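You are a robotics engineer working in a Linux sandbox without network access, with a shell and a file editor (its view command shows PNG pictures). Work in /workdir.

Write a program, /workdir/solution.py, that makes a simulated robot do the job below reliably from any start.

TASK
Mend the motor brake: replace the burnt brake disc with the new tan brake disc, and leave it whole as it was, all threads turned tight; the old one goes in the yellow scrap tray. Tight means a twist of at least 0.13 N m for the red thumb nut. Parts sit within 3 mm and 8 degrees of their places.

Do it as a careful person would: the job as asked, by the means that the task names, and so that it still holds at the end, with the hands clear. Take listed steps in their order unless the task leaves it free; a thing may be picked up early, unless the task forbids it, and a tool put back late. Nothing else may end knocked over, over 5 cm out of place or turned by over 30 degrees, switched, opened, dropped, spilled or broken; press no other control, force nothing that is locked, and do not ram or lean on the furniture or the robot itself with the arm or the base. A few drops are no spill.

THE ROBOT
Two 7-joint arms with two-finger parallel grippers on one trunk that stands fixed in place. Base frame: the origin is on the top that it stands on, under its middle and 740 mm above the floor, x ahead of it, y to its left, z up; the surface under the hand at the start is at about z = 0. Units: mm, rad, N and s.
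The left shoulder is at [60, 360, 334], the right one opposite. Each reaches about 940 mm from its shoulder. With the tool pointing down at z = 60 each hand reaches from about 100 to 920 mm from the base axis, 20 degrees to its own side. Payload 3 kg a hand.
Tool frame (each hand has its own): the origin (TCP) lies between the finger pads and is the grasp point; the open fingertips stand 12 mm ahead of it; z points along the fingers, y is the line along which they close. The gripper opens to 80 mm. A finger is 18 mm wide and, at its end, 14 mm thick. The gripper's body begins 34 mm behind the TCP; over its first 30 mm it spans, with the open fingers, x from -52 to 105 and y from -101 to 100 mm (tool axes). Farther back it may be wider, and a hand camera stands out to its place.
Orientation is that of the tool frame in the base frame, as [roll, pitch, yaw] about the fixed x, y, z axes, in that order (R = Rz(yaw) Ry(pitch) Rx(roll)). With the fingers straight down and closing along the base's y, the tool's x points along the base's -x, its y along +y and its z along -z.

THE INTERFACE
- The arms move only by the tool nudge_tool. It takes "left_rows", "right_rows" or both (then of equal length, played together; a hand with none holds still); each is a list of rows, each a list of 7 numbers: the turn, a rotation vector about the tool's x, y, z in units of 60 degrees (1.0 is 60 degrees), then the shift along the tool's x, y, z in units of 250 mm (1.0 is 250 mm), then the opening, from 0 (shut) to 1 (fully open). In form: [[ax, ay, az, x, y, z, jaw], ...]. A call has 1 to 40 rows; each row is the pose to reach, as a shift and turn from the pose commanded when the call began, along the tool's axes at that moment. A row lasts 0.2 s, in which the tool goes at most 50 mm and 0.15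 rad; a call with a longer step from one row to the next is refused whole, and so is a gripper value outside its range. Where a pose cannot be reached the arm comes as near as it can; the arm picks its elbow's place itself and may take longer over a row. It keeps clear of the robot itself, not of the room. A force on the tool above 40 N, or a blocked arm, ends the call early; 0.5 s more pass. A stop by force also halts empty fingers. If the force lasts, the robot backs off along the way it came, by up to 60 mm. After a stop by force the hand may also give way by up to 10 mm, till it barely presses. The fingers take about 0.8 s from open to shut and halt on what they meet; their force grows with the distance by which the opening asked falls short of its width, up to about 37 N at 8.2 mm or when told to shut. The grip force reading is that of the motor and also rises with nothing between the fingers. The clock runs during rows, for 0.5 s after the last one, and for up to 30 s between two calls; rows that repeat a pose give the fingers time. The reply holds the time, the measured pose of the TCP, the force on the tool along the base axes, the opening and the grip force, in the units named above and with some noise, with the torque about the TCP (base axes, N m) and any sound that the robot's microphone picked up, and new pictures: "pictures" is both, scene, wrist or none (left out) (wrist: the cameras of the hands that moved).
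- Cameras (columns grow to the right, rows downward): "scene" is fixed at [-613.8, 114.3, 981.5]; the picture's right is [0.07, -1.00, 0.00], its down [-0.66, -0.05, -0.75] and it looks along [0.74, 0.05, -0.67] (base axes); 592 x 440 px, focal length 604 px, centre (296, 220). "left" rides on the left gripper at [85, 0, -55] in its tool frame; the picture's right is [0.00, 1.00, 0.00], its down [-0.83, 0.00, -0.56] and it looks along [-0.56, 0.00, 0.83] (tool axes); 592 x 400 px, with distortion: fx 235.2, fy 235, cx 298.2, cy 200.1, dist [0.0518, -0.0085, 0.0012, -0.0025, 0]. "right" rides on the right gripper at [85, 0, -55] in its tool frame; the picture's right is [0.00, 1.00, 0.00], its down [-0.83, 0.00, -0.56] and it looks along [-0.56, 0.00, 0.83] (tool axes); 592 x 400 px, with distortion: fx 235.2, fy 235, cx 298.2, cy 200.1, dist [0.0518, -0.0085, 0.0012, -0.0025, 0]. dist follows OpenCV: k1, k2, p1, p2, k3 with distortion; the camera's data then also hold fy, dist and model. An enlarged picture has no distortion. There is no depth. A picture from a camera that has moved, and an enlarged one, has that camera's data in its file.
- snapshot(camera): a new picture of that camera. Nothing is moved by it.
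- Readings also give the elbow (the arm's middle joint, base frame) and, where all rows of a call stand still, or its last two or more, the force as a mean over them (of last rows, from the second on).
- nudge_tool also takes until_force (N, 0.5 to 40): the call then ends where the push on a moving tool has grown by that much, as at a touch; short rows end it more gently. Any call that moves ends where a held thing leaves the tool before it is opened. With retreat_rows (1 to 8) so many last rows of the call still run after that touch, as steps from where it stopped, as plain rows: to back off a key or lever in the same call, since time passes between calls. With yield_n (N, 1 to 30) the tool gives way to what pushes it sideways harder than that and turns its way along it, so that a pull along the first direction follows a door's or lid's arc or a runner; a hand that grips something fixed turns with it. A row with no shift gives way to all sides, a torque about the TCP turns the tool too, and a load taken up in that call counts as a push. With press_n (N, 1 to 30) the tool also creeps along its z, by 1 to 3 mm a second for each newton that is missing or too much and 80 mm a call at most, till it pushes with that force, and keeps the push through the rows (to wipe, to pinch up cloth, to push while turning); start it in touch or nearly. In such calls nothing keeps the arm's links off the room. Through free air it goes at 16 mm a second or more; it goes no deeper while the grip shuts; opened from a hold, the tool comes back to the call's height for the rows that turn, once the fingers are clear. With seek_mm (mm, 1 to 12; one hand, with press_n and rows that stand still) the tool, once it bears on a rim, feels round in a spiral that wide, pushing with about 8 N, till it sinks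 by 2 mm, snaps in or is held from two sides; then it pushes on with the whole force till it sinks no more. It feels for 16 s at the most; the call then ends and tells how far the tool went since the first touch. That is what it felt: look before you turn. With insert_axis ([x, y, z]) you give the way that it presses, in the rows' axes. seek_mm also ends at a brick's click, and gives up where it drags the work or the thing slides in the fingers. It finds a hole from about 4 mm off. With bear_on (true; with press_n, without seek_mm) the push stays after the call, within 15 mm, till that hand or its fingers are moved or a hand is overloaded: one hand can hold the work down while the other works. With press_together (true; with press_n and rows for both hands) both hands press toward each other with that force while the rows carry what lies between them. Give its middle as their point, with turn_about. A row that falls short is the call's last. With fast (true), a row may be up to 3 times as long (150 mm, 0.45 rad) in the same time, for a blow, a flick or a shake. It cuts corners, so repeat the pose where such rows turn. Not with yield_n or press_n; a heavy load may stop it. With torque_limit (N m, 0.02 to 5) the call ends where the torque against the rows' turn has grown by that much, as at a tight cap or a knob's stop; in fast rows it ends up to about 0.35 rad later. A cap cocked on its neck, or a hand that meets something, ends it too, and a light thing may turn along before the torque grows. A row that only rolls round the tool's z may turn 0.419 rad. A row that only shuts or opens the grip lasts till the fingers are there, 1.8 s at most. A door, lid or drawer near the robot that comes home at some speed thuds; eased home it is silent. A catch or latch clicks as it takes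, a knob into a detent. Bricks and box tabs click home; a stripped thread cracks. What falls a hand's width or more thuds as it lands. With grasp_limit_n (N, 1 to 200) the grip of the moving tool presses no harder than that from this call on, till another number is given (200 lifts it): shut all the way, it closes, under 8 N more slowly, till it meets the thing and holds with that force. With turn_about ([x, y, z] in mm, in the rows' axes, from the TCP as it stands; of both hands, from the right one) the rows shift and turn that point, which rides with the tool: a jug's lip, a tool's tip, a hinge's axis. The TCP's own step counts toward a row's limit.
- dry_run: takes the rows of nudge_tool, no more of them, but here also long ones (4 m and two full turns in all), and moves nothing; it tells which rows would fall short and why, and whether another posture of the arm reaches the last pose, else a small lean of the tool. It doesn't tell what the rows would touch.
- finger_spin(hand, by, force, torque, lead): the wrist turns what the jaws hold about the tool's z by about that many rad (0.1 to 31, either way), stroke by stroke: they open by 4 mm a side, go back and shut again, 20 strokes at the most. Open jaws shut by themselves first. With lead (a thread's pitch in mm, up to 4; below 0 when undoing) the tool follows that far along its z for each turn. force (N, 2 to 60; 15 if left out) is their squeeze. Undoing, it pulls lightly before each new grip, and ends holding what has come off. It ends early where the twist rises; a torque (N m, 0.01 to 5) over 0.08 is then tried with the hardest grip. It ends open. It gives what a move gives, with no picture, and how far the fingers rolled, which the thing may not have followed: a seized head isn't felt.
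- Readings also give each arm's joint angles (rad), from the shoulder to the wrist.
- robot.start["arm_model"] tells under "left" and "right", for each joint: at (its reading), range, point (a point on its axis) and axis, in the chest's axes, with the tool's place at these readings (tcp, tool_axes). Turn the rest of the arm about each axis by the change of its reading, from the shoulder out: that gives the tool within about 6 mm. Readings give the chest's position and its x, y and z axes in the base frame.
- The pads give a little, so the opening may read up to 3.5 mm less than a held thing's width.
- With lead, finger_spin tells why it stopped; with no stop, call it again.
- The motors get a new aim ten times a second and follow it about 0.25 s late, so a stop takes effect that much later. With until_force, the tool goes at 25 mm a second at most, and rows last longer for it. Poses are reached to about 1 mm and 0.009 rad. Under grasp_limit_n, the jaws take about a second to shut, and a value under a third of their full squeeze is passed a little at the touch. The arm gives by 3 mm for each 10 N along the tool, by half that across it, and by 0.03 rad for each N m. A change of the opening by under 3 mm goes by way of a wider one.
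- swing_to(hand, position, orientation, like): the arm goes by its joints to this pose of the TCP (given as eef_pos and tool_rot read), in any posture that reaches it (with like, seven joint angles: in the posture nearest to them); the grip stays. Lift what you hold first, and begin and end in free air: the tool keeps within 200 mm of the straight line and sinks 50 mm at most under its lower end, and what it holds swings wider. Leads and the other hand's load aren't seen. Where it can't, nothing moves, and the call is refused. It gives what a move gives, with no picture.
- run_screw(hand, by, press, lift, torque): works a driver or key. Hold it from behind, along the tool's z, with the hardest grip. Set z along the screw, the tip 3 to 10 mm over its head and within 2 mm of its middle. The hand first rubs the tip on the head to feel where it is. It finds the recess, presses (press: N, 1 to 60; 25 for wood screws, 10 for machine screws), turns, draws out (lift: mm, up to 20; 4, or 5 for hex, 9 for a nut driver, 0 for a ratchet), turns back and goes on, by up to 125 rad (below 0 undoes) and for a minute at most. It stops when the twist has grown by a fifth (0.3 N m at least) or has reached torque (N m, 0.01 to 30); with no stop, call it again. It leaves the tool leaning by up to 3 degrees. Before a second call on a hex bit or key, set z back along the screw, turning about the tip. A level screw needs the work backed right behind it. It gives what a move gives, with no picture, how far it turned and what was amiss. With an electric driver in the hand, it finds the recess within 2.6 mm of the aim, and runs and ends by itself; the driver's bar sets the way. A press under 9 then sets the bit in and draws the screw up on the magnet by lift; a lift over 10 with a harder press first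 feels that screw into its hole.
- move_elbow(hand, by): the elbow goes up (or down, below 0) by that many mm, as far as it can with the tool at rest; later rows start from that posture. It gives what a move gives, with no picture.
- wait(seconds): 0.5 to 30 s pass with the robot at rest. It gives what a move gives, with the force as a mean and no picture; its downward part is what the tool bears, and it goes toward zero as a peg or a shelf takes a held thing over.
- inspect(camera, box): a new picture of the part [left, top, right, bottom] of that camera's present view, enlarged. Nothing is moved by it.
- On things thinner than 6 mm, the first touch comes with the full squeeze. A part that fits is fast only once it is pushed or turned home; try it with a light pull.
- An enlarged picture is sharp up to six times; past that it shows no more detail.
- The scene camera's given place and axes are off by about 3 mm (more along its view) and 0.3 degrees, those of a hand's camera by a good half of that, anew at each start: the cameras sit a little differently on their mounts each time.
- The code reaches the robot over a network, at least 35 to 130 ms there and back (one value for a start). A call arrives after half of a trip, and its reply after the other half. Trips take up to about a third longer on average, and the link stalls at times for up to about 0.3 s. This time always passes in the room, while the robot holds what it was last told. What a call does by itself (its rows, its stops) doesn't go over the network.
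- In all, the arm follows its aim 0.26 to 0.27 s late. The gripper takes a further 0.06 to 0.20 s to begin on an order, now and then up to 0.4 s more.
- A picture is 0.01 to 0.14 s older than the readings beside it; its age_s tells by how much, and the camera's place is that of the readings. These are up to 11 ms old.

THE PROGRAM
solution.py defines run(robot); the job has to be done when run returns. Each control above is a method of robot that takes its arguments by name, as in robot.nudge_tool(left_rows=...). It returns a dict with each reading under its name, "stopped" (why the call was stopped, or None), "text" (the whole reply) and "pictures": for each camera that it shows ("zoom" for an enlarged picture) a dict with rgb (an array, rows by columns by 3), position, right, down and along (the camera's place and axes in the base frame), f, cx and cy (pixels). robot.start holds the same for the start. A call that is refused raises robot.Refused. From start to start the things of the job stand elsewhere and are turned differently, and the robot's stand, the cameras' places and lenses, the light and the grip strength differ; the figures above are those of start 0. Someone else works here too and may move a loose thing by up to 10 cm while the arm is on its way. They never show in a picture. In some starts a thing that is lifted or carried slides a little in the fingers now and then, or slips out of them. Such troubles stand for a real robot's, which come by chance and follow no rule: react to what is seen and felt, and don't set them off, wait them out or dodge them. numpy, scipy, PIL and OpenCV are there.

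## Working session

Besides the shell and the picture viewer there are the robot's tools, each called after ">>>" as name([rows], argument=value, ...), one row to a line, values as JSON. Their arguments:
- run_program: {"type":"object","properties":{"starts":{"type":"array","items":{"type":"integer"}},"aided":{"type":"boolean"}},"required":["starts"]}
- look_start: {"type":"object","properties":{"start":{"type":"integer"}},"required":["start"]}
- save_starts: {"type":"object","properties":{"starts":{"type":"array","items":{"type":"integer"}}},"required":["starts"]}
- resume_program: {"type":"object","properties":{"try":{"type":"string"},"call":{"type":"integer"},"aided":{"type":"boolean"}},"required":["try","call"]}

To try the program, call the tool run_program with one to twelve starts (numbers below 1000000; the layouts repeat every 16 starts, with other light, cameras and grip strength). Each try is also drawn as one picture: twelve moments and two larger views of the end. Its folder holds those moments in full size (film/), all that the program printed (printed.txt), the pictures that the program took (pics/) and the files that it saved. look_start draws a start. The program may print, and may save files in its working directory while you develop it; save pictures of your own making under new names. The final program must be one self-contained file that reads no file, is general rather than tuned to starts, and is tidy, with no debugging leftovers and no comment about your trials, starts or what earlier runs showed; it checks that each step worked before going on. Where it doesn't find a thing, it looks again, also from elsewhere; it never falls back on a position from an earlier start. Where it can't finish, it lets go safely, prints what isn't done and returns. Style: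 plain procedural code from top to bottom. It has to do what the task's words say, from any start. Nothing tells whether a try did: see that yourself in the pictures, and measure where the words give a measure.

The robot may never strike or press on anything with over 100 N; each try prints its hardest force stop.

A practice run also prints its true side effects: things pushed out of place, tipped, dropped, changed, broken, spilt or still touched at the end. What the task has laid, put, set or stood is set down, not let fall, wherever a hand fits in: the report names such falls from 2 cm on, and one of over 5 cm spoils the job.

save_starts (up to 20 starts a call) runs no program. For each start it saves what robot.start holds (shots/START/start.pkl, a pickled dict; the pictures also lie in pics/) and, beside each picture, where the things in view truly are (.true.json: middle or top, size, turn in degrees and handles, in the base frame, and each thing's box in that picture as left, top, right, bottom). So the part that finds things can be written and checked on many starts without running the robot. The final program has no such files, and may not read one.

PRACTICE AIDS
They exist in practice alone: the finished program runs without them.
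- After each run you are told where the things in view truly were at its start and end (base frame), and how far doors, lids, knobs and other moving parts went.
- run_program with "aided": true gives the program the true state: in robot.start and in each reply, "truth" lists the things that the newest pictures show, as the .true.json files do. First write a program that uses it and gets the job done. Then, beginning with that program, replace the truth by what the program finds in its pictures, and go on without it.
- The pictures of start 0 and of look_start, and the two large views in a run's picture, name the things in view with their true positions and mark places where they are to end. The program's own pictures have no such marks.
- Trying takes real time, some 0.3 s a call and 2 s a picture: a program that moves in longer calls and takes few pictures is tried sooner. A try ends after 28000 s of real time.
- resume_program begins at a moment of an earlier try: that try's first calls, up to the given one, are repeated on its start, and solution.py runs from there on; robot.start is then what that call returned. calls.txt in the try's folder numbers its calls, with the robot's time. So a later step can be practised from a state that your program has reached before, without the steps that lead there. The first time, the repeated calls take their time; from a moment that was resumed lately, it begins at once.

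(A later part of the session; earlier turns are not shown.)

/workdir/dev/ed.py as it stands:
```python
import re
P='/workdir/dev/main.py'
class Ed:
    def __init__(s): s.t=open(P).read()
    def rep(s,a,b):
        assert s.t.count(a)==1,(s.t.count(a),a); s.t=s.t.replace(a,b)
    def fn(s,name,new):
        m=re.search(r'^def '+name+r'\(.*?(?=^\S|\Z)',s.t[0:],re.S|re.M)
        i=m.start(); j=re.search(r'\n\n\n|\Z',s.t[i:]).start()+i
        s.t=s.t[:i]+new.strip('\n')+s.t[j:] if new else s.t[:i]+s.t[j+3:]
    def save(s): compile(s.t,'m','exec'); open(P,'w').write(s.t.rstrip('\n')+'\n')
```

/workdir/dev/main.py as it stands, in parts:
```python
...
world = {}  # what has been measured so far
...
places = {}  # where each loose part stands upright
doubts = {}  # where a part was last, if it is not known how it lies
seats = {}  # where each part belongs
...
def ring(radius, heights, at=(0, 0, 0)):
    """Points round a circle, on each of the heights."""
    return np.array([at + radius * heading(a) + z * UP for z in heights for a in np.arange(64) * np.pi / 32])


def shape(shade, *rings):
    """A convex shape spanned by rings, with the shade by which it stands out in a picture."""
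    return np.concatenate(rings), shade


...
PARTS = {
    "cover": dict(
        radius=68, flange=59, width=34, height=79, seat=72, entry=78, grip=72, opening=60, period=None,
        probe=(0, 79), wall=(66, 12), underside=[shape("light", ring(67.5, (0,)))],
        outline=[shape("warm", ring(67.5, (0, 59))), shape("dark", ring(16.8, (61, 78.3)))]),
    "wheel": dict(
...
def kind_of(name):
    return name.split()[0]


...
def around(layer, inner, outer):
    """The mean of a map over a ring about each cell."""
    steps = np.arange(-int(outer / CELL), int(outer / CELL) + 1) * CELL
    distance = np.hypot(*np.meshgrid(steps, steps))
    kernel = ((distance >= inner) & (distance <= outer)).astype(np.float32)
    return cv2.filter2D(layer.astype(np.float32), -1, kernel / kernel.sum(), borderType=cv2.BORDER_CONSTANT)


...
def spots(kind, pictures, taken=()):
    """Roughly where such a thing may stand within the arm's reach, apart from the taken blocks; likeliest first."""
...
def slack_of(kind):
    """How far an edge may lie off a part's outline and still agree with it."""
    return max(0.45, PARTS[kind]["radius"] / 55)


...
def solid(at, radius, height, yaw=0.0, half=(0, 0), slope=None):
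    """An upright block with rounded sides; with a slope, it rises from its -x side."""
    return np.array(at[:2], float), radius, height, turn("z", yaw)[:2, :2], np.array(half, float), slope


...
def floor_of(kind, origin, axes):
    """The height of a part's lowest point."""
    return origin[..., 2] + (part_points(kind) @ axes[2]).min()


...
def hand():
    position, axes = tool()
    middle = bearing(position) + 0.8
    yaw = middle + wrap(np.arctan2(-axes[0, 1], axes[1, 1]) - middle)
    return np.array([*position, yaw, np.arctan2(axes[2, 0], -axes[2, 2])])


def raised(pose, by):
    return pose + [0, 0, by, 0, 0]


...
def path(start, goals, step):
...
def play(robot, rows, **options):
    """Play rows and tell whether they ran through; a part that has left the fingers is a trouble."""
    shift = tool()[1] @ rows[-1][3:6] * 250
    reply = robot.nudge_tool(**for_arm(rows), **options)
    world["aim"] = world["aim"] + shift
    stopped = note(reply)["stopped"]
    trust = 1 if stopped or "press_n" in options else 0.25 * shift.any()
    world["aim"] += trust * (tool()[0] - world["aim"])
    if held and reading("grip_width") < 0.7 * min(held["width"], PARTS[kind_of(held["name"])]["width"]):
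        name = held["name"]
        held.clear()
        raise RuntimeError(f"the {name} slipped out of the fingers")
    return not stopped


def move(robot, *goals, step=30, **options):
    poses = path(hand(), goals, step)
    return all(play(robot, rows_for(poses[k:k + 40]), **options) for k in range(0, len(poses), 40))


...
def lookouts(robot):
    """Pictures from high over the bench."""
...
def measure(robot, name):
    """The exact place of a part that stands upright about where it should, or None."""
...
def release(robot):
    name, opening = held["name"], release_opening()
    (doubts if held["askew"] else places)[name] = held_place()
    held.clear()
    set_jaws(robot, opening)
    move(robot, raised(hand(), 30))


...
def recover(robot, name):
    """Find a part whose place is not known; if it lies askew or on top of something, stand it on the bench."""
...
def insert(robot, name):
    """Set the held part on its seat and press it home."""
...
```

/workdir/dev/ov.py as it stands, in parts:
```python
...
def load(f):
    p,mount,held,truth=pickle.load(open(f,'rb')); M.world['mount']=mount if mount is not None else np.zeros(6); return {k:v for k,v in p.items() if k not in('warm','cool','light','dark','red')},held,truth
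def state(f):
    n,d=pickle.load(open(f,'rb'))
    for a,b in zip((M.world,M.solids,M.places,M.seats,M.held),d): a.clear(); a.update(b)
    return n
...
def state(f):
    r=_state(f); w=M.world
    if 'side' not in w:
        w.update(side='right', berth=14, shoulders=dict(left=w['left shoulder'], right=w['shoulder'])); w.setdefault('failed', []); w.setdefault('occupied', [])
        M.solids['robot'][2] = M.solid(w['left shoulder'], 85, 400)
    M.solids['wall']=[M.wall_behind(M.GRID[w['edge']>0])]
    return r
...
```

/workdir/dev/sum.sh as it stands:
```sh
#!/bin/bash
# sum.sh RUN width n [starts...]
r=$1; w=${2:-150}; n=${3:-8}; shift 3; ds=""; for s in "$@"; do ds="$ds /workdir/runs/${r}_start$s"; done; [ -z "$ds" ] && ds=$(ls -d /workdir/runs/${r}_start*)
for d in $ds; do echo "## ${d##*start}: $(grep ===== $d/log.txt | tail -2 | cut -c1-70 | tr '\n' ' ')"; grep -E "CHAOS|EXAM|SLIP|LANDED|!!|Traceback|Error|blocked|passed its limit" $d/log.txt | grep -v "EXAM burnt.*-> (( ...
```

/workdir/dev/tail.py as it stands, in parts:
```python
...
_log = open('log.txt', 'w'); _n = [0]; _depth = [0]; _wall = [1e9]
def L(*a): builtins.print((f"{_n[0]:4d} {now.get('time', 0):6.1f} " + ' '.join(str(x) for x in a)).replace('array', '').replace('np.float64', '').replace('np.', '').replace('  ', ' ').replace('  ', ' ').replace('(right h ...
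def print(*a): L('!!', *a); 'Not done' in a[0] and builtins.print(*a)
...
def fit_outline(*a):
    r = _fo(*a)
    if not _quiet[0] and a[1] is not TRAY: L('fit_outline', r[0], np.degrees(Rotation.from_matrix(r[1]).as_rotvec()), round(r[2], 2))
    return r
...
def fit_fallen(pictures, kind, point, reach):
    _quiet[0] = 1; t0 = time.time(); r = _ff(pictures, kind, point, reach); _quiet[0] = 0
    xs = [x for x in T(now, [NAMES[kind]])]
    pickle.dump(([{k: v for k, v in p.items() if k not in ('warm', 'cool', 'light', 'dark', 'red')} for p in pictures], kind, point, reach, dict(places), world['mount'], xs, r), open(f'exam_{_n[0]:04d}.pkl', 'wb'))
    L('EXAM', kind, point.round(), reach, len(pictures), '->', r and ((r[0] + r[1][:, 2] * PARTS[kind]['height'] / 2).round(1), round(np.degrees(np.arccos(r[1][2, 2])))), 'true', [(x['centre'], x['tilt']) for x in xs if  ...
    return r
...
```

>>> run_program(starts=[96,97,98,115,100,101,102,104,105,108,109,111], aided=true)

```text
start 96: the program ran to its end; ended at 1392 s after 775 calls; force stops 0; side effects: none; picture: runs/042_start96/film.png
truly, at the start (base frame, mm): tan brake disc middle [360.0, 115.0, 10.0], turned -164.0 degrees; brake cover middle [293.0, 187.0, 112.0], turned -135.0 degrees; brk scrap top [202.0, -4.0, 4.0], turned -135.0 degrees; leaflet middle [612.0, 23.0, 133.0], turned -130.0 degrees; wing nut middle [356.0, -16.0, 10.0], turned -147.0 degrees; yellow scrap tray middle [202.0, -4.0, 15.0], turned -135.0 degrees
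truly, at the end (base frame, mm): tan brake disc middle [294.0, 187.0, 87.0], turned -135.0 degrees; brake cover middle [293.0, 187.0, 112.0], turned -135.0 degrees; burnt brake disc middle [202.0, -3.0, 14.0], turned -124.0 degrees; brk scrap top [202.0, -4.0, 4.0], turned -135.0 degrees; yellow scrap tray middle [202.0, -4.0, 15.0], turned -135.0 degrees; wing nut middle [356.0, -16.0, 10.0], turned -147.0 degrees; leaflet middle [612.0, 23.0, 133.0], turned -130.0 degrees

start 97: the program ran to its end; ended at 1143 s after 1019 calls; force stops 0; side effects: none; picture: runs/042_start97/film.png
truly, at the start (base frame, mm): tan brake disc middle [112.0, 230.0, 10.0], turned -65.0 degrees; brake cover middle [223.0, 117.0, 112.0], turned -135.0 degrees; brk scrap top [131.0, -74.0, 4.0], turned -135.0 degrees; leaflet middle [653.0, 84.0, 133.0], turned -142.0 degrees
truly, at the end (base frame, mm): tan brake disc middle [112.0, 230.0, 10.0], turned -65.0 degrees; red thumb nut middle [348.0, 177.0, 7.0], turned -139.0 degrees; code wheel middle [375.0, 89.0, 9.0], turned -1.0 degrees; brake cover middle [511.0, 225.0, 40.0], turned -134.0 degrees; brk scrap top [131.0, -74.0, 4.0], turned -135.0 degrees; yellow scrap tray middle [131.0, -74.0, 15.0], turned -135.0 degrees
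Not done: put the burnt disc in the tray

start 98: the program ran to its end; ended at 1281 s after 681 calls; force stops 0; side effects: none; picture: runs/042_start98/film.png
truly, at the start (base frame, mm): tan brake disc middle [177.0, 133.0, 10.0], turned 14.0 degrees; brake cover middle [293.0, 187.0, 112.0], turned -135.0 degrees; leaflet middle [589.0, 151.0, 133.0], turned -128.0 degrees; wing nut middle [356.0, -16.0, 10.0], turned -147.0 degrees; yellow scrap tray middle [202.0, -4.0, 15.0], turned -135.0 degrees
truly, at the end (base frame, mm): brake cover middle [293.0, 187.0, 112.0], turned -135.0 degrees; yellow scrap tray middle [202.0, -4.0, 15.0], turned -135.0 degrees; wing nut middle [356.0, -16.0, 10.0], turned -147.0 degrees; leaflet middle [589.0, 151.0, 133.0], turned -128.0 degrees

start 115: the program ran to its end; ended at 1249 s after 740 calls; force stops 0; side effects: none; picture: runs/042_start115/film.png
truly, at the start (base frame, mm): tan brake disc middle [167.0, 204.0, 10.0], turned 75.0 degrees; brake cover middle [223.0, 117.0, 112.0], turned -135.0 degrees; leaflet middle [523.0, 116.0, 133.0], turned -139.0 degrees; wing nut middle [285.0, -87.0, 10.0], turned -147.0 degrees
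truly, at the end (base frame, mm): brake cover middle [223.0, 117.0, 112.0], turned -135.0 degrees; burnt brake disc middle [133.0, -74.0, 14.0], turned -89.0 degrees; wing nut middle [285.0, -87.0, 10.0], turned -147.0 degrees; yellow scrap tray middle [131.0, -74.0, 15.0], turned -135.0 degrees; leaflet middle [523.0, 116.0, 133.0], turned -139.0 degrees

start 100: the program ran to its end; ended at 1458 s after 948 calls; force stops 0; side effects: none; picture: runs/042_start100/film.png
truly, at the start (base frame, mm): tan brake disc middle [288.0, 318.0, 10.0], turned 154.0 degrees; brake cover middle [293.0, 187.0, 112.0], turned -135.0 degrees; leaflet middle [705.0, 84.0, 133.0], turned -138.0 degrees; wing nut middle [356.0, -16.0, 10.0], turned -147.0 degrees
truly, at the end (base frame, mm): tan brake disc middle [293.0, 188.0, 87.0], turned 135.0 degrees; brake cover middle [293.0, 187.0, 112.0], turned 11.0 degrees; burnt brake disc middle [84.0, 140.0, 14.0], turned -105.0 degrees; brk scrap top [88.0, 135.0, 4.0], turned 87.0 degrees; wing nut middle [356.0, -16.0, 10.0], turned -147.0 degrees; yellow scrap tray middle [88.0, 135.0, 15.0], turned 87.0 degrees

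start 101: the program ran to its end; ended at 1306 s after 690 calls; force stops 0; side effects: none; picture: runs/042_start101/film.png
truly, at the start (base frame, mm): tan brake disc middle [341.0, -14.0, 10.0], turned 106.0 degrees; brake cover middle [225.0, 90.0, 112.0], turned -90.0 degrees; brk scrap top [120.0, -109.0, 4.0], turned 92.0 degrees; leaflet middle [516.0, 367.0, 133.0], turned -78.0 degrees; wing nut middle [413.0, -10.0, 10.0], turned -102.0 degrees
truly, at the end (base frame, mm): brake cover middle [225.0, 90.0, 112.0], turned -91.0 degrees; wing nut middle [413.0, -10.0, 10.0], turned -102.0 degrees; leaflet middle [516.0, 367.0, 133.0], turned -78.0 degrees

start 102: the program ran to its end; ended at 1137 s after 660 calls; force stops 0; side effects: none; picture: runs/042_start102/film.png
truly, at the start (base frame, mm): tan brake disc middle [372.0, 241.0, 10.0], turned -140.0 degrees; brake cover middle [293.0, 187.0, 112.0], turned -135.0 degrees; brk scrap top [93.0, 137.0, 4.0], turned 160.0 degrees; leaflet middle [635.0, 96.0, 133.0], turned -141.0 degrees; wing nut middle [356.0, -16.0, 10.0], turned -147.0 degrees
truly, at the end (base frame, mm): tan brake disc middle [294.0, 187.0, 88.0], turned -135.0 degrees; pressure plate middle [303.0, 179.0, 94.0], turned -135.0 degrees; red thumb nut middle [328.0, 153.0, 98.0], turned -151.0 degrees; red thumb nut middle [306.0, 235.0, 98.0], turned -146.0 degrees; code wheel middle [447.0, 171.0, 9.0], turned 143.0 degrees; brake cover middle [394.0, -117.0, 40.0], turned -138.0 degrees; burnt brake disc middle [92.0, 135.0, 14.0], turned -87.0 degrees; brk scrap top [93.0, 137.0, 4.0], turned 160.0 degrees; yellow scrap tray middle [93.0, 137.0, 15.0], turned 160.0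 degrees
Not done: refit nut 3

start 104: the program ran to its end; ended at 1212 s after 733 calls; force stops 0; side effects: none; picture: runs/042_start104/film.png
truly, at the start (base frame, mm): tan brake disc middle [165.0, 152.0, 10.0], turned -172.0 degrees; brake cover middle [293.0, 187.0, 112.0], turned -135.0 degrees; wing nut middle [356.0, -16.0, 10.0], turned -147.0 degrees; leaflet middle [694.0, 206.0, 133.0], turned -137.0 degrees
truly, at the end (base frame, mm): tan brake disc middle [294.0, 187.0, 88.0], turned 136.0 degrees; pressure plate middle [302.0, 179.0, 94.0], turned -135.0 degrees; red thumb nut middle [328.0, 153.0, 98.0], turned -115.0 degrees; red thumb nut middle [306.0, 235.0, 98.0], turned -115.0 degrees; red thumb nut middle [203.0, 267.0, 10.0], turned 45.0 degrees; code wheel middle [340.0, 44.0, 9.0], turned -78.0 degrees; brake cover middle [458.0, -71.0, 40.0], turned -136.0 degrees; burnt brake disc middle [204.0, -6.0, 14.0], turned -90.0 degrees; brk scrap top [202.0, -4.0, 4.0], turned -135.0 degrees; yellow scrap tray middle [202.0, -4.0, 15.0], turned -135.0 degrees; wing nut middle [356.0, -16.0, 10.0], turned -147.0 degrees
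Not done: refit nut 3

start 105: the program ran to its end; ended at 1227 s after 705 calls; force stops 0; side effects: none; picture: runs/042_start105/film.png
truly, at the start (base frame, mm): tan brake disc middle [363.0, 128.0, 10.0], turned -64.0 degrees; brake cover middle [223.0, 117.0, 112.0], turned -135.0 degrees; brk scrap top [131.0, -74.0, 4.0], turned -135.0 degrees; leaflet middle [581.0, -57.0, 133.0], turned -135.0 degrees
truly, at the end (base frame, mm): brake cover middle [223.0, 117.0, 112.0], turned -135.0 degrees; burnt brake disc middle [128.0, -73.0, 14.0], turned -90.0 degrees; brk scrap top [131.0, -74.0, 4.0], turned -135.0 degrees; yellow scrap tray middle [131.0, -74.0, 15.0], turned -135.0 degrees; wing nut middle [285.0, -87.0, 10.0], turned -147.0 degrees; leaflet middle [581.0, -57.0, 133.0], turned -135.0 degrees

start 108: the program ran to its end; ended at 1312 s after 846 calls; force stops 0; side effects: none; picture: runs/042_start108/film.png
truly, at the start (base frame, mm): tan brake disc middle [4.0, 173.0, 10.0], turned 74.0 degrees; brake cover middle [223.0, 117.0, 112.0], turned -135.0 degrees; brk scrap top [131.0, -74.0, 4.0], turned -135.0 degrees; leaflet middle [524.0, 154.0, 133.0], turned -133.0 degrees
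truly, at the end (base frame, mm): brake cover middle [223.0, 117.0, 112.0], turned -135.0 degrees; burnt brake disc middle [125.0, -73.0, 14.0], turned -88.0 degrees; brk scrap top [131.0, -74.0, 4.0], turned -135.0 degrees; yellow scrap tray middle [131.0, -74.0, 15.0], turned -135.0 degrees; wing nut middle [285.0, -87.0, 10.0], turned -147.0 degrees; leaflet middle [528.0, 152.0, 133.0], turned -132.0 degrees

start 109: the program ran to its end; ended at 1220 s after 698 calls; force stops 0; side effects: none; picture: runs/042_start109/film.png
truly, at the start (base frame, mm): tan brake disc middle [96.0, 211.0, 10.0], turned -176.0 degrees; brake cover middle [293.0, 187.0, 112.0], turned -135.0 degrees; brk scrap top [193.0, 32.0, 4.0], turned -155.0 degrees; leaflet middle [695.0, 112.0, 133.0], turned -122.0 degrees; wing nut middle [356.0, -16.0, 10.0], turned -147.0 degrees
truly, at the end (base frame, mm): brake cover middle [293.0, 187.0, 112.0], turned -136.0 degrees; burnt brake disc middle [194.0, 34.0, 14.0], turned -111.0 degrees; brk scrap top [193.0, 32.0, 4.0], turned -155.0 degrees; yellow scrap tray middle [193.0, 32.0, 15.0], turned -155.0 degrees; wing nut middle [356.0, -16.0, 10.0], turned -147.0 degrees; leaflet middle [695.0, 112.0, 133.0], turned -122.0 degrees

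start 111: the program ran to its end; ended at 1850 s after 1004 calls; force stops 1, the hardest at 40 N; side effects: none; picture: runs/042_start111/film.png
truly, at the start (base frame, mm): tan brake disc middle [167.0, 199.0, 10.0], turned -157.0 degrees; brake cover middle [223.0, 117.0, 112.0], turned -135.0 degrees; leaflet middle [621.0, 229.0, 133.0], turned -144.0 degrees; wing nut middle [285.0, -87.0, 10.0], turned -147.0 degrees
truly, at the end (base frame, mm): brake cover middle [223.0, 117.0, 112.0], turned -135.0 degrees; yellow scrap tray middle [131.0, -74.0, 15.0], turned -135.0 degrees; wing nut middle [285.0, -87.0, 10.0], turned -147.0 degrees; leaflet middle [621.0, 229.0, 133.0], turned -144.0 degrees
```

```bash
cd /workdir; bash dev/sum.sh 042 190 26 97 102 104; for s in 96 98 115 100 101 105 108 109 111; do echo "## $s: $(grep -E 'LANDED|!!' runs/042_start$s/log.txt | sed -E 's/^ *[0-9]+ [0-9.]+ //; s/, \(\[[0-9.]+, [0-9.]+, 98.0\], -?[0-9.]+, 0\)//g; s/\.0//g; s/ slipped out of the fingers/ SL/' | cut -c1-90 | tr '\n' '|' | cut -c1-900)"; done
```

```text
## 97:  326 598.8 ===== 10 put the burnt disc in the tray real 805 wall 244 1019 1143.3 ===== end real 1892 wall 229 
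 216 437.4 SLIP plate from [222.4 118 104.1 2.37 0 ] at [311 284.8 154.8 2.07 0.01]
 218 437.4 LANDED plate [[262, 353, 9], -9, 180]
 218 437.4 !! take off the pressure plate: the plate slipped out of the fingers
 237 458.2 EXAM plate [222 117 99.] 66 3 -> None true [] 4s
 276 503.0 EXAM plate [266 369 8.] 25 3 -> [264 , 366 , 11.1], 179 true [[262, 353, 9], 180] 4s
 332 607.7 CHAOS burnt disc at [200.94 70.89 160.5 1.26 0.24] off axis 51
 334 611.7 SLIP burnt disc from [178 22.3 160.5 1.46 0.23] at [178.2 22.6 160.6 1.45 0.24]
 336 611.7 LANDED burnt disc [[215, 94, 106], -148, 58]
 336 611.7 !! put the burnt disc in the tray: the burnt disc slipped out of the fingers
 395 638.7 EXAM burnt [ 64 -84 10.] 25 3 -> None true [] 3s
 418 672.9 !! put the burnt disc in the tray: the hand met something over the burnt disc
 610 897.2 EXAM burnt [386 -1 10.] 25 3 -> None true [[381, 6, 28], 90] 2s
 628 915.9 EXAM burnt [222 117 100.] 66 3 -> None true [] 2s
 702 952.9 EXAM burnt [ 56 -89 10.] 25 3 -> None true [] 2s
 702 952.9 !! put the burnt disc in the tray: the burnt disc is nowhere to be seen
 768 986.9 EXAM burnt [ 61 -89 10.] 25 3 -> None true [] 2s
 787 1008.6 EXAM burnt [222 117 100.] 66 3 -> None true [] 2s
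 859 1045.5 EXAM burnt [ 61 -89 10.] 25 3 -> None true [] 2s
 859 1045.5 !! put the burnt disc in the tray: the burnt disc is nowhere to be seen
 925 1080.2 EXAM burnt [ 61 -88 10.] 25 3 -> None true [] 2s
 944 1102.1 EXAM burnt [222 117 100.] 66 3 -> None true [] 2s
1018 1139.8 EXAM burnt [ 56 -89 10.] 25 3 -> None true [] 2s
1018 1139.8 !! put the burnt disc in the tray: the burnt disc is nowhere to be seen
1019 1143.3 !! Not done: put the burnt disc in the tray
## 102:  524 991.0 ===== 15 refit nut 3 real 1347 wall 126  660 1136.6 ===== end real 1540 wall 126 
 160 307.5 CHAOS nut 2 at [332.84 183.8 154.2 1.39 -0 ] off axis 39
 162 312.2 SLIP nut 2 from [341 165.8 153.8 1.13 -0.01] at [341.1 165.8 153.8 1.14 -0.01]
 164 312.2 LANDED nut 2 [[321, 53, 7], -128, 0, [461, 210, 7], -117, 0]
 164 312.2 !! take off nut 2: the nut 2 slipped out of the fingers
 183 333.4 EXAM nut [463 210 7.] 25 3 -> [462.1, 209.9, 6.9], 1 true [[461, 210, 7], 0] 4s
 325 580.5 EXAM disc [374 240 10.] 25 3 -> [372.3, 241 , 9.1], 0 true [[372, 241, 10], 0] 4s
 388 687.4 CHAOS nut 1 at [325.73 101.9 130.7 2.4 0 ] off axis 91
 390 691.0 SLIP nut 1 from [329.3 152.2 142.2 2.4 0 ] at [329.4 152 142.1 2.4 0 ]
 392 691.0 LANDED nut 1 [[325, 101, 7], -128, 0, [461, 210, 7], -117, 0]
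 392 691.0 !! refit nut 1: the nut 1 slipped out of the fingers
 411 711.7 EXAM nut [325 100 7.] 25 3 -> [325.7, 100.6, 7.1], 2 true [[325, 101, 7], 0] 4s
 533 1002.8 CHAOS nut 3 at [295.97 140.62 149.4 1.79 0 ] off axis 46
 535 1009.4 SLIP nut 3 from [283.1 148.9 149.7 2.04 0 ] at [283.1 148.8 149.5 2.04 0 ]
 537 1009.4 LANDED nut 3 [[328, 153, 98], -151, 0, [69, -317, 10], 65, 90]
 537 1009.4 !! refit nut 3: the nut 3 slipped out of the fingers
 555 1029.5 EXAM nut [294 187 98.] 66 3 -> None true [[328, 153, 98], 0, [306, 235, 98], 0] 3s
 569 1044.0 !! refit nut 3: the nut 3 is nowhere to be seen
 585 1059.9 EXAM nut [294 187 98.] 66 3 -> None true [[328, 153, 98], 0, [306, 235, 98], 0] 3s
 599 1074.2 !! refit nut 3: the nut 3 is nowhere to be seen
 616 1092.3 EXAM nut [294 187 98.] 66 3 -> None true [[328, 153, 98], 0, [306, 235, 98], 0] 3s
 630 1106.5 !! refit nut 3: the nut 3 is nowhere to be seen
 646 1122.5 EXAM nut [294 187 98.] 66 3 -> None true [[328, 153, 98], 0, [306, 235, 98], 0] 2s
 660 1136.6 !! refit nut 3: the nut 3 is nowhere to be seen
 660 1136.6 !! Not done: refit nut 3
## 104:  590 1046.2 ===== 15 refit nut 3 real 1380 wall 214  733 1211.6 ===== end real 1596 wall 214 
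 214 430.5 SLIP plate from [291.7 186.7 104.4 0.73 0 ] at [368 213.4 155.5 1.03 0.01]
 216 430.5 LANDED plate [[302, 179, 95], -135, 0]
 216 430.5 !! take off the pressure plate: the plate slipped out of the fingers
 235 450.1 EXAM plate [293 188 99.] 66 3 -> [292 , 186.8, 95.2], 1 true [[302, 179, 95], 0] 5s
 263 489.1 EXAM plate [466 251 8.] 25 3 -> [465.7, 251.7, 9.6], 0 true [[476, 244, 9], 0] 5s
 317 562.7 CHAOS disc at [206.4 164.6 170.3 1.16 0 ] off axis 89
 319 566.6 SLIP disc from [248.6 176.2 171.1 1.39 0 ] at [248.7 176.3 171.1 1.39 0 ]
 321 566.6 LANDED disc [[194, 156, 10], -162, 0]
 321 566.6 !! fit the new disc: the disc slipped out of the fingers
 339 585.5 EXAM disc [194 156 10.] 25 3 -> [193 , 156.5, 9.9], 0 true [[194, 156, 10], 0] 4s
 369 622.3 EXAM disc [193 157 10.] 25 3 -> [193 , 156.6, 9.6], 0 true [[194, 156, 10], 0] 5s
 415 698.6 SLIP plate from [465.5 251.8 170.6 2.46 -0 ] at [455.6 249.1 169.2 2.35 0 ]
 417 698.6 LANDED plate [[469, 243, 9], -131, 0]
 417 698.6 !! refit the pressure plate: the plate slipped out of the fingers
 436 718.4 EXAM plate [293 188 99.] 66 3 -> None true [] 5s
 467 753.9 EXAM plate [459 251 8.] 25 3 -> [458.4, 251 , 8.8], 1 true [[469, 243, 9], 0] 5s
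 602 1062.2 CHAOS nut 3 at [256.19 199.32 149.5 3.92 0 ] off axis 38
 604 1066.6 SLIP nut 3 from [245.1 174.8 142.4 3.92 -0 ] at [245.1 174.9 142.4 3.92 -0 ]
 606 1066.6 LANDED nut 3 [[328, 153, 98], -115, 0, [203, 267, 10], 45, 90]
 606 1066.6 !! refit nut 3: the nut 3 slipped out of the fingers
 638 1105.5 EXAM nut [200 268 7.] 25 3 -> [202.6, 266.9, 10.6], 97 true [[203, 267, 10], 90] 3s
 643 1109.9 !! refit nut 3: the hand cannot get there
 668 1139.3 EXAM nut [207 262 18.] 25 3 -> [202.2, 267.4, 10.2], 94 true [[203, 267, 10], 90] 3s
 673 1143.5 !! refit nut 3: the hand cannot get there
 697 1171.6 EXAM nut [207 262 18.] 25 3 -> [202 , 267.4, 9.9], 94 true [[203, 267, 10], 90] 3s
 702 1175.4 !! refit nut 3: the hand cannot get there
## 96: LANDED nut 3 [([322, 43, 7], 173, 0), ([366, 306, 7], -48, 0), ([411, 169, 7], 162, 0)]|!! take off nut 3: the nut 3 SL|LANDED plate [([238, 162, 87], -170, 14)]|!! take off the pressure plate: the plate SL|LANDED disc [([378, 93, 10], -168, 0)]|!! fit the new disc: the disc SL|LANDED plate [([231, 164, 85], 135, 14)]|!! refit the pressure plate: the plate SL|
## 98: LANDED nut 3 [([350, 322, 7], -150, 0), ([295, 332, 7], -50, 0), ([414, 185, 7], 57, 0)]|!! take off nut 3: the nut 3 SL|LANDED plate [([402, 231, 9], 7, 178)]|!! refit the pressure plate: the plate SL|
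## 115: LANDED cover [([359, 228, 40], -136, 0)]|!! take off the cover: the cover SL|
## 100: !! put the burnt disc in the tray: the hand met something on its way|LANDED disc [([375, 333, 10], 133, 0)]|!! fit the new disc: the disc SL|LANDED disc [([374, 335, 10], 133, 0)]|!! fit the new disc: the disc SL|LANDED cover [([205, -12, 42], -25, 170)]|!! refit the cover: the cover SL|
## 101: LANDED wheel [([224, 91, 124], -92, 13)]|!! take off the code wheel: the wheel SL|LANDED nut 2 [([274, 90, 98], -118, 0), ([296, 23, 7], -127, 0), ([367, 53, 7], 4, 0)]|!! refit nut 2: the nut 2 SL|LANDED cover [([528, 27, 40], -91, 0)]|!! refit the cover: the cover SL|
## 105: LANDED nut 2 [([258, -19, 7], -128, 0), ([329, 107, 10], -59, 90)]|!! take off nut 2: the nut 2 SL|LANDED nut 1 [([260, 20, 7], -128, 0), ([350, 295, 7], 177, 0)]|!! refit nut 1: the nut 1 SL|
## 108: LANDED plate [([357, 142, 9], -12, 180)]|!! refit the pressure plate: the plate SL|
## 109: LANDED plate [([480, 123, 8], -151, 0)]|!! take off the pressure plate: the plate SL|LANDED nut 2 [([328, 153, 98], -157, 0), ([346, 277, 7], -72, 0), ([322, 16, 7], 34, 0)]|!! refit nut 2: the nut 2 SL|
## 111: LANDED wheel [([229, 15, 9], 13, 180)]|!! take off the code wheel: the wheel SL|LANDED nut 1 [([331, 25, 7], 175, 180), ([448, 295, 7], 147, 0), ([331, 367, 7], -168, 0)]|!! refit nut 1: the nut 1 SL|!! refit nut 1: the nut 1 cannot be stood upright|
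```

```bash
cd /workdir; f(){ awk -v a=$2 -v b=$3 '$1>=a && $1<=b' runs/042_start$1/log.txt | cut -c1-200 | awk '{k=$3; if(k=="dry"){n++; last=$0} else {if(n) print "   ..." n " dry, last: " last; n=0; print}}' | grep -v -E "turn_against|comes_off"; echo; }; f 104 636 645; n=$(grep -n "met something on its way" runs/042_start100/log.txt | head -1 | cut -d: -f1); sed -n "$((n-8)),$((n+8))p" runs/042_start100/log.txt | cut -c1-200; echo; grep -E "EXAM|grasp|lower|!!|limit|=====" runs/042_start111/log.txt | sed -n '/refit nut 1/,/refit nut 2/p' | cut -c1-170 | head -50; f 97 395 420
```

```text
 637 1105.5 approach (([194.12, 223.21, 173.97, 1.45, -0.2 ]), 'q', ([ 1.3, 0.3, 0.1, 2.2, 0. , 0.5, -0.1]), '')
 638 1105.5 EXAM nut [200. 268. 7.] 25 3 -> (([202.6, 266.9, 10.6]), 97) true [([203.0, 267.0, 10.0], 90)] 3s
   ...4 dry, last:  643 1109.9 dry row 23, 24, 25, 26, 27, 28, 29, 30, 31 (row 23: the arm would meet the other arm; short by 
 643 1109.9 !! refit nut 3: the hand cannot get there

 268 489.9 dry row 2, 3, 4, 5, 6, 7, 8, 9, 10, 11, 12 (row 2: the arm would meet the robot's body; short b
 269 489.9 dry row 24 (row 24: the arm would meet the robot's body; short by 21.0 mm and 0.0 rad; another 
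 270 489.9 dry row 2, 3, 4, 5, 6, 7, 8, 9, 10, 11, 12, 13 (row 2: the arm would meet the robot's body; sho
 271 489.9 dry row 26, 27, 28 (row 26: the arm would meet the robot's body; short by 29.0 mm and 0.0 rad; 
 272 489.9 dry row 7, 8, 9, 10, 11, 12, 13, 14, 15, 16, 17, 18, 19, 20, 21, 22, 23, 24 (row 7: the arm wou
 281 503.0 approach (([138.82, 161.89, 185.55, 0.41, 0.4 ]), 'q', ([1. , 0.3, 0.3, 2.1, 0.3, 1. , 0.8]), '')
 288 511.3 approach (([137.19, 133.57, 187.39, 3.03, -0.2 ]), 'q', ([ 0.8, 0.1, 0.6, 2.4, 0.2, 0.7, -1.8]), '')
 293 516.5 > r 5 {} stopped in row 5 the arm was blocked (arm near the robot's b [80.7, 105.9, 187.8] F [0.6, -0.5, 0.5] T 0.01 [] w 79.6
 294 520.4 !! put the burnt disc in the tray: the hand met something on its way
 298 523.0 dry row 11, 12, 13, 14, 15, 16, 17, 18, 19 (row 11: the arm would meet the robot's body; short 
 299 523.0 dry row 27, 28, 29, 30, 31, 32, 33, 34 (row 27: the arm would meet the robot's body; short by 3
 300 523.0 dry row 6, 7, 8, 9, 10, 11, 12, 13, 14 (row 6: the arm would meet the robot's body; short by 5.
 301 523.0 dry row 27, 28, 29, 30, 31, 32, 33, 34, 35 (row 27: the arm would meet the robot's body; short 
 302 523.0 dry row 13, 14, 15, 16, 17, 18, 19, 20, 21 (row 13: the arm would meet the robot's body; short 
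 303 523.0 dry row 27, 28, 29, 30, 31, 32, 33, 34 (row 27: the arm would meet the robot's body; short by 3
 304 523.0 dry row 7, 8, 9, 10, 11, 12, 13, 14, 15 (row 7: the arm would meet the robot's body; short by 1
 305 523.0 dry row 28, 29, 30, 31, 32, 33, 34, 35, 36 (row 28: the arm would meet the robot's body; short 

 415 710.5 ===== 13 refit nut 1 real 962 wall 269
 421 719.6 grasp ('nut 1', ([-0.28, 0. , 14.19]), (0.01), 19.1, 43.1, [-0.1, 0.5, 0.7])
 426 723.4 !! refit nut 1: the nut 1 slipped out of the fingers
 444 742.2 EXAM nut [331. 24. 7.] 25 3 -> (([330.6, 24.6, 6.6]), 179) true [([331.0, 25.0, 7.0], 180)] 4s
 453 759.6 grasp ('nut 1', ([-0.95, -0.76, 4.45]), (2.65), 18.2, 43.1, [0.2, 0.9, 0.8])
 465 807.6 lower (True_, (-0.7416277268609406))
 486 829.1 EXAM nut [331. 26. 7.] 25 3 -> (([332.6, 30.6, 9.7]), 86) true [([333.0, 31.0, 10.0], 90)] 6s
 494 845.7 grasp ('nut 1', ([ 6.98, -1.44, 7.77]), (-1.3), 18.7, 43.1, [-0.5, 0.5, -1.5])
 501 885.5 lower (True_, (-2.155756664507326))
 519 902.1 EXAM nut [331. 25. 7.] 25 3 -> (([323.5, 27.1, 11.2]), 129) true [([326.0, 26.0, 10.0], 51)] 3s
 527 917.8 grasp ('nut 1', ([-7.89, -0.42, 3.81]), (1.75), 18.9, 43.1, [0.1, -0.2, 2.7])
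 538 964.7 lower (True_, (-1.481323572737903))
 559 986.1 EXAM nut [330. 26. 7.] 25 3 -> (([331.5, 24. , 6.9]), 178) true [([332.0, 25.0, 7.0], 180)] 3s
 568 1003.5 grasp ('nut 1', ([-1.62, -0.06, 4.65]), (2.67), 18.5, 43.3, [0.4, 0.1, -0.2])
 579 1050.1 lower (True_, (-0.8259392521988715))
 600 1071.7 EXAM nut [331. 27. 7.] 25 3 -> (([328.5, 25.8, 10.3]), 84) true [([329.0, 27.0, 10.0], 90)] 3s
 609 1088.4 grasp ('nut 1', ([ 6.8 , -1. , 9.78]), (-1.27), 18.6, 43.4, [0.4, 0.0, 0.0])
 616 1128.5 lower (True_, (-2.790722785903469))
 634 1145.7 EXAM nut [332. 26. 7.] 25 3 -> (([323.9, 27.8, 11.1]), 116) true [([327.0, 27.0, 10.0], 52)] 3s
 642 1161.9 grasp ('nut 1', ([-6.89, -0.22, 5.15]), (1.53), 18.9, 42.8, [0.9, 0.8, 0.3])
 653 1208.3 lower (True_, (-1.0607890388165426))
 655 1210.2 !! refit nut 1: the nut 1 cannot be stood upright
 674 1230.1 EXAM nut [332. 25. 7.] 25 3 -> (([323.6, 33.4, 9.8]), 87) true [([324.0, 34.0, 10.0], 90)] 3s
 683 1246.7 grasp ('nut 1', ([-4.61, -0.3 , 9.85]), (1.02), 18.9, 42.9, [0.3, 0.6, -0.1])
 701 1269.7 lower (True_, (2.5374919967134595))
 721 1291.3 EXAM nut [233. 251. 7.] 25 3 -> (([232.6, 251.3, 6.9]), 2) true [([233.0, 252.0, 7.0], 0)] 3s
 731 1305.3 grasp ('nut 1', ([ 0.49, 0. , 15.2 ]), (0.0), 18.9, 43.0, [-0.9, -0.2, 0.0])
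 773 1418.7 > r 34 {'torque_limit': 0.1} stopped in row 3 the torque grew by the amount asked; the co [256.3, 82.1, 104.6] F [1.9, -0.6, 1.2] T 0.0 [-164.0] w 19.0
 779 1428.2 ===== 14 refit nut 2 real 2121 wall 157
 395 638.7 EXAM burnt [ 64. -84. 10.] 25 3 -> None true [] 3s
 401 649.3 approach (([213.97, 173.47, 292.78, 1.72, 0.4 ]), 'q', ([ 0.7, 0.4, 0.7, 1.7, -0.3, 1.5, -0.2]), '')
 406 653.7 approach (([280.22, 94.61, 291.03, 2.77, -0.2 ]), 'q', ([ 0.4, -0.1, 0.6, 2.3, 0.3, 1. , -1.9]), '')
 412 658.7 elbow [-84.1, -329.9, 626.3] -> [-13.5, -354.6, 652.1] tcp [-0.2 -0.2 0.8]
 413 661.5 approach (([177.09, 74.65, 291.03, 0.76, -0.2 ]), 'q', ([ 0.6, -0.4, 0.7, 2.6, 0.2, 0.7, 0.4]), '')
 414 661.5 EXAM burnt [222. 117. 100.] 66 3 -> (([215. , 94.7, 105.7]), 58) true [([215.0, 94.0, 106.0], 58)] 4s
 417 669.2 approach (([216.35, 97.94, 108.65, 1.15, -0.2 ]), 'q', ([ 0.5, 0. , 0.7, 2.6, -0.1, 0.3, 0.2]), '')
 418 669.2 > r 16 {'until_force': 4} stopped in row 15 touch was asked; the commanded pose now li [216.2, 97.6, 117.4] F [0.3, 0.4, 0.6] T -0.02 [] w 67.9
 418 672.9 !! put the burnt disc in the tray: the hand met something over the burnt disc
```

```bash
cd /workdir; cat dev/exams.py; cat > /tmp/e.py <<'EOF'
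import sys; sys.path.insert(0,'/workdir/dev')
from ed import Ed
e=Ed()
e.rep('''                release(robot)
                doubts[name] = places.pop(name)
                recover(robot, name)
                if in_tray''','''                release(robot)
                move(robot, raised(hand(), 30))
                if measure(robot, name) is None:
                    doubts[name] = places.pop(name)
                    recover(robot, name)
                if in_tray''')
e.rep('''            afloat = 7 < floor_of(kind, origin, axes) < 40
            fits.append((share + 0.1 * len(outline) - 0.25 * sunk - 0.12 * afloat + 0.03 * axes[2, 2], origin, axes))
''','''            unsteady = 7 < floor_of(kind, origin, axes) < 40 or (kind == "nut" and -0.85 < axes[2, 2] < -0.25)
            fits.append((share + 0.1 * len(outline) - 0.25 * sunk - 0.12 * unsteady + 0.03 * axes[2, 2], origin, axes))
''')
e.save()
EOF
python3 /tmp/e.py; python3 dev/ov.py 3 runs/042_start97/pic_06{0,1}*.pkl; ls runs/042_start97/pic_0[56]* | tr '\n' ' '
```

```text
"""re-run fit_fallen on saved examinations: exams.py [kind] [show] files..."""
import sys,glob,time; sys.path.insert(0,'/workdir/dev')
from ov import *
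from multiprocessing import Pool
def one(f):
    pics,kind,point,reach,places,mount,truth,old=pickle.load(open(f,'rb'))
    M.world['mount']=mount; M.places.clear(); M.places.update(places)
    M.seats['cover']=pickle.load(open(f.rsplit('/',1)[0]+'/state_2.pkl','rb'))[1][3]['cover']
    if len(pics)<2: return None
    r=M.fit_fallen(pics,kind,point,reach)
    others=[p[:3]+[0,0,M.PARTS[kind]['height']/2] for n,p in places.items() if M.kind_of(n)==kind]
    tr=[x for x in truth if np.abs(x['centre']-point).max()<reach+10 and all(np.linalg.norm(x['centre']-o)>8 for o in others)]
    got=r and ((r[0]+r[1][:,2]*M.PARTS[kind]['height']/2).round(1),round(np.degrees(np.arccos(np.clip(r[1][2,2],-1,1)))))
    if not tr: ok=r is None
    else: ok=r is not None and any(np.linalg.norm(got[0]-x['centre'])<(15 if kind=='plate' else 5) and abs(got[1]-x['tilt'])<12 for x in tr)
    return ok,f[5:],kind,got,[(x['centre'],x['tilt']) for x in tr],getattr(M,'DBG',None)
if __name__=='__main__':
    kinds=[a for a in sys.argv[1:] if a in M.PARTS]; files=[a for a in sys.argv[1:] if a.endswith('.pkl')] or sorted(glob.glob('runs/03*/exam_*.pkl'))
    if kinds: files=[f for f in files if pickle.load(open(f,'rb'))[1] in kinds]
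    with Pool(2) as p: rs=[r for r in p.map(one,files) if r]
    for r in rs:
        if not r[0] or 'all' in sys.argv: print(*r)
    print(sum(r[0] for r in rs),'of',len(rs))
runs/042_start97/pic_0599.pkl runs/042_start97/pic_0604.pkl runs/042_start97/pic_0610.pkl runs/042_start97/pic_0611.pkl runs/042_start97/pic_0617.pkl runs/042_start97/pic_0622.pkl runs/042_start97/pic_0628.pkl runs/042_start97/pic_0633.pkl runs/042_start97/pic_0636.pkl runs/042_start97/pic_0639.pkl runs/042_start97/pic_0642.pkl runs/042_start97/pic_0687.pkl runs/042_start97/pic_0699.pkl 
```

View /workdir/pics/m.png

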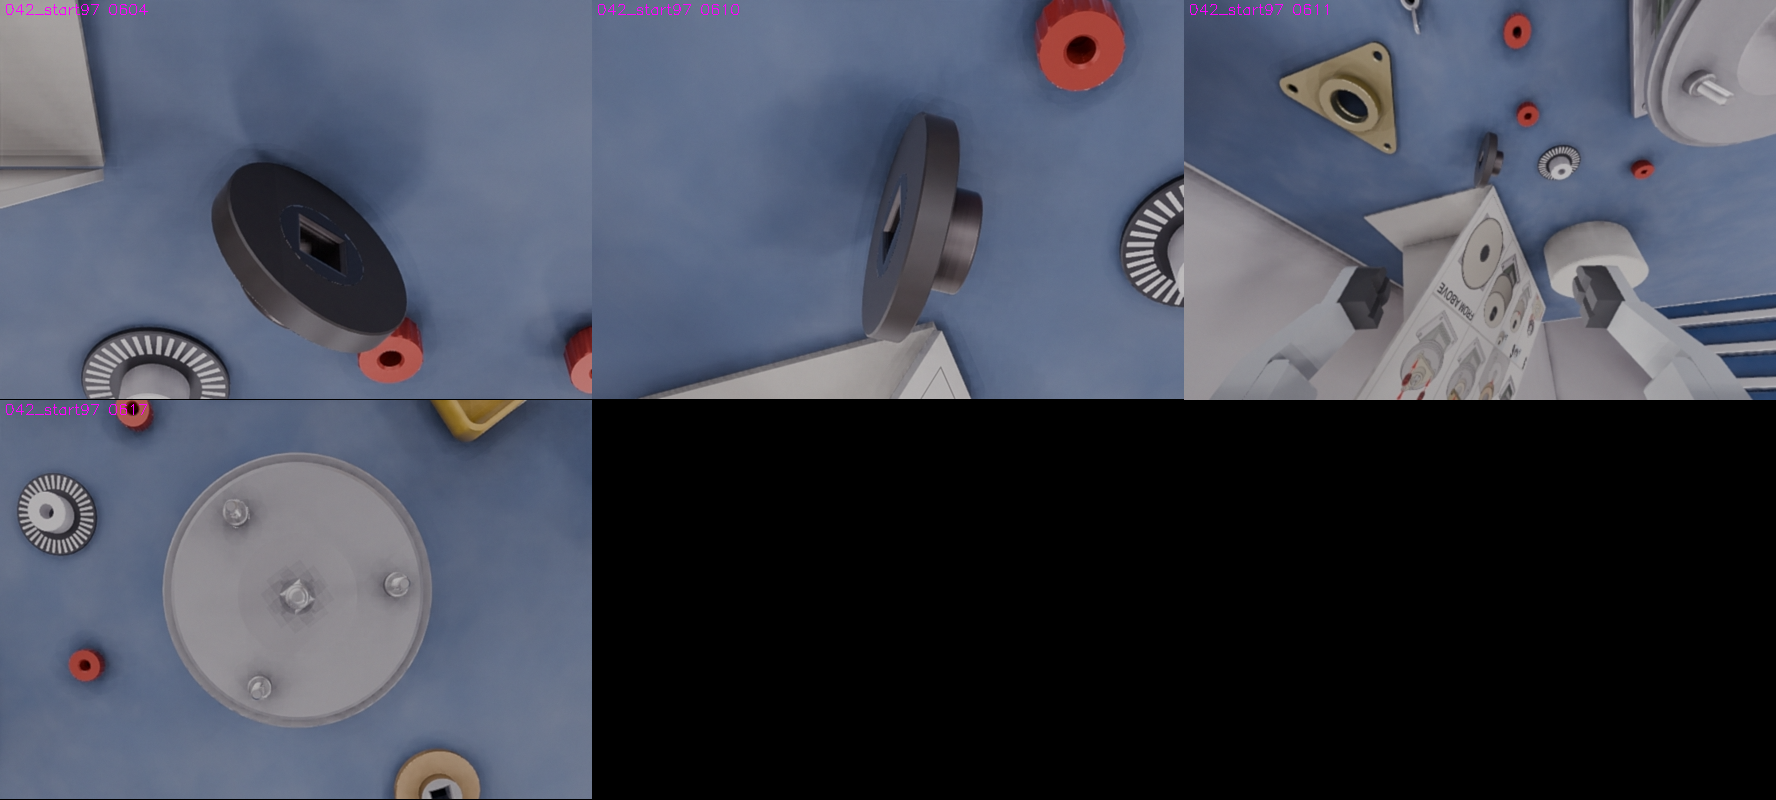

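```bash
cd /workdir; cat > /tmp/e.py <<'EOF'
import sys; sys.path.insert(0,'/workdir/dev')
from ed import Ed
e=Ed()
e.rep('''outline=[shape("dark", ring(27.95, (0, 7.6)))])''','''outline=[shape("sooty", ring(27.95, (0, 7.6)))])''')
e.rep('''        picture.update(warm=warm * mask, cool=-warm * mask, light=light * mask, dark=-unstriped * mask, red=red * mask)
''','''        shades = dict(warm=warm, cool=-warm, light=light, dark=-unstriped, sooty=-light - np.abs(warm) / 2, red=red)
        picture.update({name: values * mask for name, values in shades.items()})
''')
e.rep('''    if kind == "burnt":
        darker''','''    if kind == "stray":
        return np.clip(3 * around(v["other"] & (world["room"] > 9), 0, 14), 0, 1) * around(v["bench"], 40, 50)
    if kind == "burnt":
        darker''')
e.rep('''    for at in spots(kind, lookouts(robot), taken):
        yield''','''    overhead = lookouts(robot)
    for at in spots(kind, overhead, taken) + spots("stray", overhead, taken):
        yield''')
e.save()
EOF
python3 /tmp/e.py; sed -i "s/not in ('warm', 'cool', 'light', 'dark', 'red')/not in ('warm', 'cool', 'light', 'dark', 'red', 'sooty')/" dev/tail.py
cat > /tmp/s.py <<'EOF'
import sys,glob; sys.path.insert(0,'/workdir/dev')
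from ov import *
def ld(f):
    p=pickle.load(open(f,'rb'))[0]; return {k:v for k,v in p.items() if k not in ('warm','cool','light','dark','red')}
state('runs/042_start97/state_10.pkl'); M.places.pop('burnt disc')
taken=[M.solid(place, M.PARTS[M.kind_of(o)]["radius"] + 10, place[2] + M.PARTS[M.kind_of(o)]["height"] + 6) for o, place in M.places.items()]+[M.solid(M.seats["cover"], 76, 106)]
ps=[ld(f'runs/042_start97/pic_0{k}.pkl') for k in (633,636,639,642)]
print(M.spots('burnt',ps,taken),M.spots('stray',ps,taken))
# measure on the first exam picture of discs in the tray
import random
fs=[f for f in sorted(glob.glob('runs/038*/exam_*.pkl')+glob.glob('runs/042*/exam_*.pkl')) if pickle.load(open(f,'rb'))[1]=='burnt']
for f in fs[::2]:
    pics,kind,point,reach,places,mount,truth,old=pickle.load(open(f,'rb'))
    if not old or not truth: continue
    M.world['mount']=mount
    r=[M.fit_outline([p],M.PARTS['burnt']['outline'],point*[1,1,0]+[0,0,4],np.eye(3),[8,8,0,0,0,0],8,M.slack_of('burnt')) for p in pics]
    print(f[5:],truth[0]['centre'],[(x[0][:2].round(1),round(x[2],2)) for x in r])
EOF
timeout 200 python3 /tmp/s.py 2>&1 | sed 's/array//g; s/np.float64//g'; timeout 250 python3 dev/exams.py all runs/042_start97/exam_{0610,0414,0395,0628}.pkl runs/042_start111/exam_0{444,486,519,559,600,634,674}.pkl runs/042_start104/exam_0638.pkl $(ls runs/038_start{65,66,67,69}/exam_02[5-9]*.pkl) | sed 's/array//g' | cut -c1-160
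```

```text
[([ 56.07, -88.64,   0.  ])] [([384.67,  -2.04,   0.  ]), ([-17.  , -57.44,   0.  ]), ([-35.39,  39.97,   0.  ])]
038_start65/exam_0308.pkl [137.0, -74.0, 14.0] [(([137.4, -73.1]), (1.0)), (([137.4, -72.9]), (0.94)), (([137.7, -73.1]), (0.89))]
038_start67/exam_0260.pkl [130.0, -71.0, 14.0] [(([129.3, -70.5]), (1.0)), (([129.1, -70.2]), (0.94)), (([129.3, -70. ]), (0.94))]
038_start76/exam_0260.pkl [129.0, -76.0, 14.0] [(([129.3, -76.2]), (1.0)), (([128.9, -77. ]), (0.95)), (([128.9, -77. ]), (0.95))]
038_start79/exam_0261.pkl [127.0, -72.0, 14.0] [(([125.6, -71.2]), (1.0)), (([125.1, -71.7]), (0.94)), (([125.5, -71.4]), (0.89))]
038_start83/exam_0268.pkl [129.0, -75.0, 14.0] [(([128.6, -74.9]), (1.0)), (([128., -75.]), (0.72)), (([128.4, -74.7]), (0.73))]
038_start94/exam_0269.pkl [135.0, -76.0, 14.0] [(([136.2, -76.1]), (0.95)), (([136.1, -76.3]), (0.86)), (([129.2, -77.7]), (0.33))]
042_start100/exam_0341.pkl [84.0, 140.0, 14.0] [(([ 84.2, 139.7]), (1.0)), (([ 84.3, 139.7]), (0.95)), (([ 84.2, 139.9]), (0.95))]
042_start102/exam_0299.pkl [92.0, 135.0, 14.0] [(([ 93. , 134.8]), (0.94)), (([ 93.1, 134.6]), (0.95)), (([ 92.8, 135.2]), (0.94))]
042_start105/exam_0363.pkl [128.0, -73.0, 14.0] [(([128. , -72.9]), (0.95)), (([128.3, -72.4]), (0.88)), (([128.4, -72.6]), (0.84))]
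042_start109/exam_0283.pkl [194.0, 34.0, 14.0] [(([193.7,  34.5]), (0.97)), (([193.4,  34.4]), (0.91)), (([193.4,  34.8]), (0.97))]
042_start115/exam_0285.pkl [133.0, -74.0, 14.0] [(([132.6, -74.2]), (1.0)), (([132.5, -73.9]), (0.95)), (([132.5, -74. ]), (0.88))]
042_start97/exam_0435.pkl [215.0, 94.0, 106.0] [(([217.7,  98.6]), (0.44)), (([211.5, 112.8]), (0.16)), (([210.3, 104. ]), (0.21))]
042_start98/exam_0286.pkl [200.0, -4.0, 14.0] [(([201.7,  -3.8]), (1.0)), (([201.6,  -3.6]), (0.92)), (([201.2,  -3.8]), (0.81))]
False 042_start97/exam_0610.pkl burnt None [([381.0, 6.0, 28.0], 90)] None
True 042_start97/exam_0414.pkl burnt (([215. ,  94.7, 105.8]), 58) [([215.0, 94.0, 106.0], 58)] None
True 042_start97/exam_0395.pkl burnt None [] None
True 042_start97/exam_0628.pkl burnt None [] None
True 042_start111/exam_0444.pkl nut (([330.6,  24.6,   6.6]), 179) [([331.0, 25.0, 7.0], 180)] None
True 042_start111/exam_0486.pkl nut (([332.6,  30.6,   9.7]), 86) [([333.0, 31.0, 10.0], 90)] None
False 042_start111/exam_0519.pkl nut (([323.5,  27.1,  11.2]), 129) [([326.0, 26.0, 10.0], 51)] None
True 042_start111/exam_0559.pkl nut (([331.5,  24. ,   6.9]), 178) [([332.0, 25.0, 7.0], 180)] None
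True 042_start111/exam_0600.pkl nut (([328.5,  25.8,  10.3]), 84) [([329.0, 27.0, 10.0], 90)] None
False 042_start111/exam_0634.pkl nut (([324.6,  27.6,   8.9]), 18) [([327.0, 27.0, 10.0], 52)] None
True 042_start111/exam_0674.pkl nut (([323.6,  33.4,   9.8]), 87) [([324.0, 34.0, 10.0], 90)] None
True 042_start104/exam_0638.pkl nut (([202.6, 266.9,  10.6]), 97) [([203.0, 267.0, 10.0], 90)] None
True 038_start66/exam_0263.pkl burnt (([200.8,  -0.5,  12.9]), 1) [([200.0, -1.0, 14.0], 0)] None
True 038_start67/exam_0260.pkl burnt (([129.1, -70.2,  13.5]), 1) [([130.0, -71.0, 14.0], 0)] None
True 038_start69/exam_0265.pkl burnt (([ 115.6, -111.1,   13.3]), 2) [([117.0, -111.0, 14.0], 0)] None
12 of 15
ls: cannot access 'runs/038_start65/exam_02[5-9]*.pkl': No such file or directory
```

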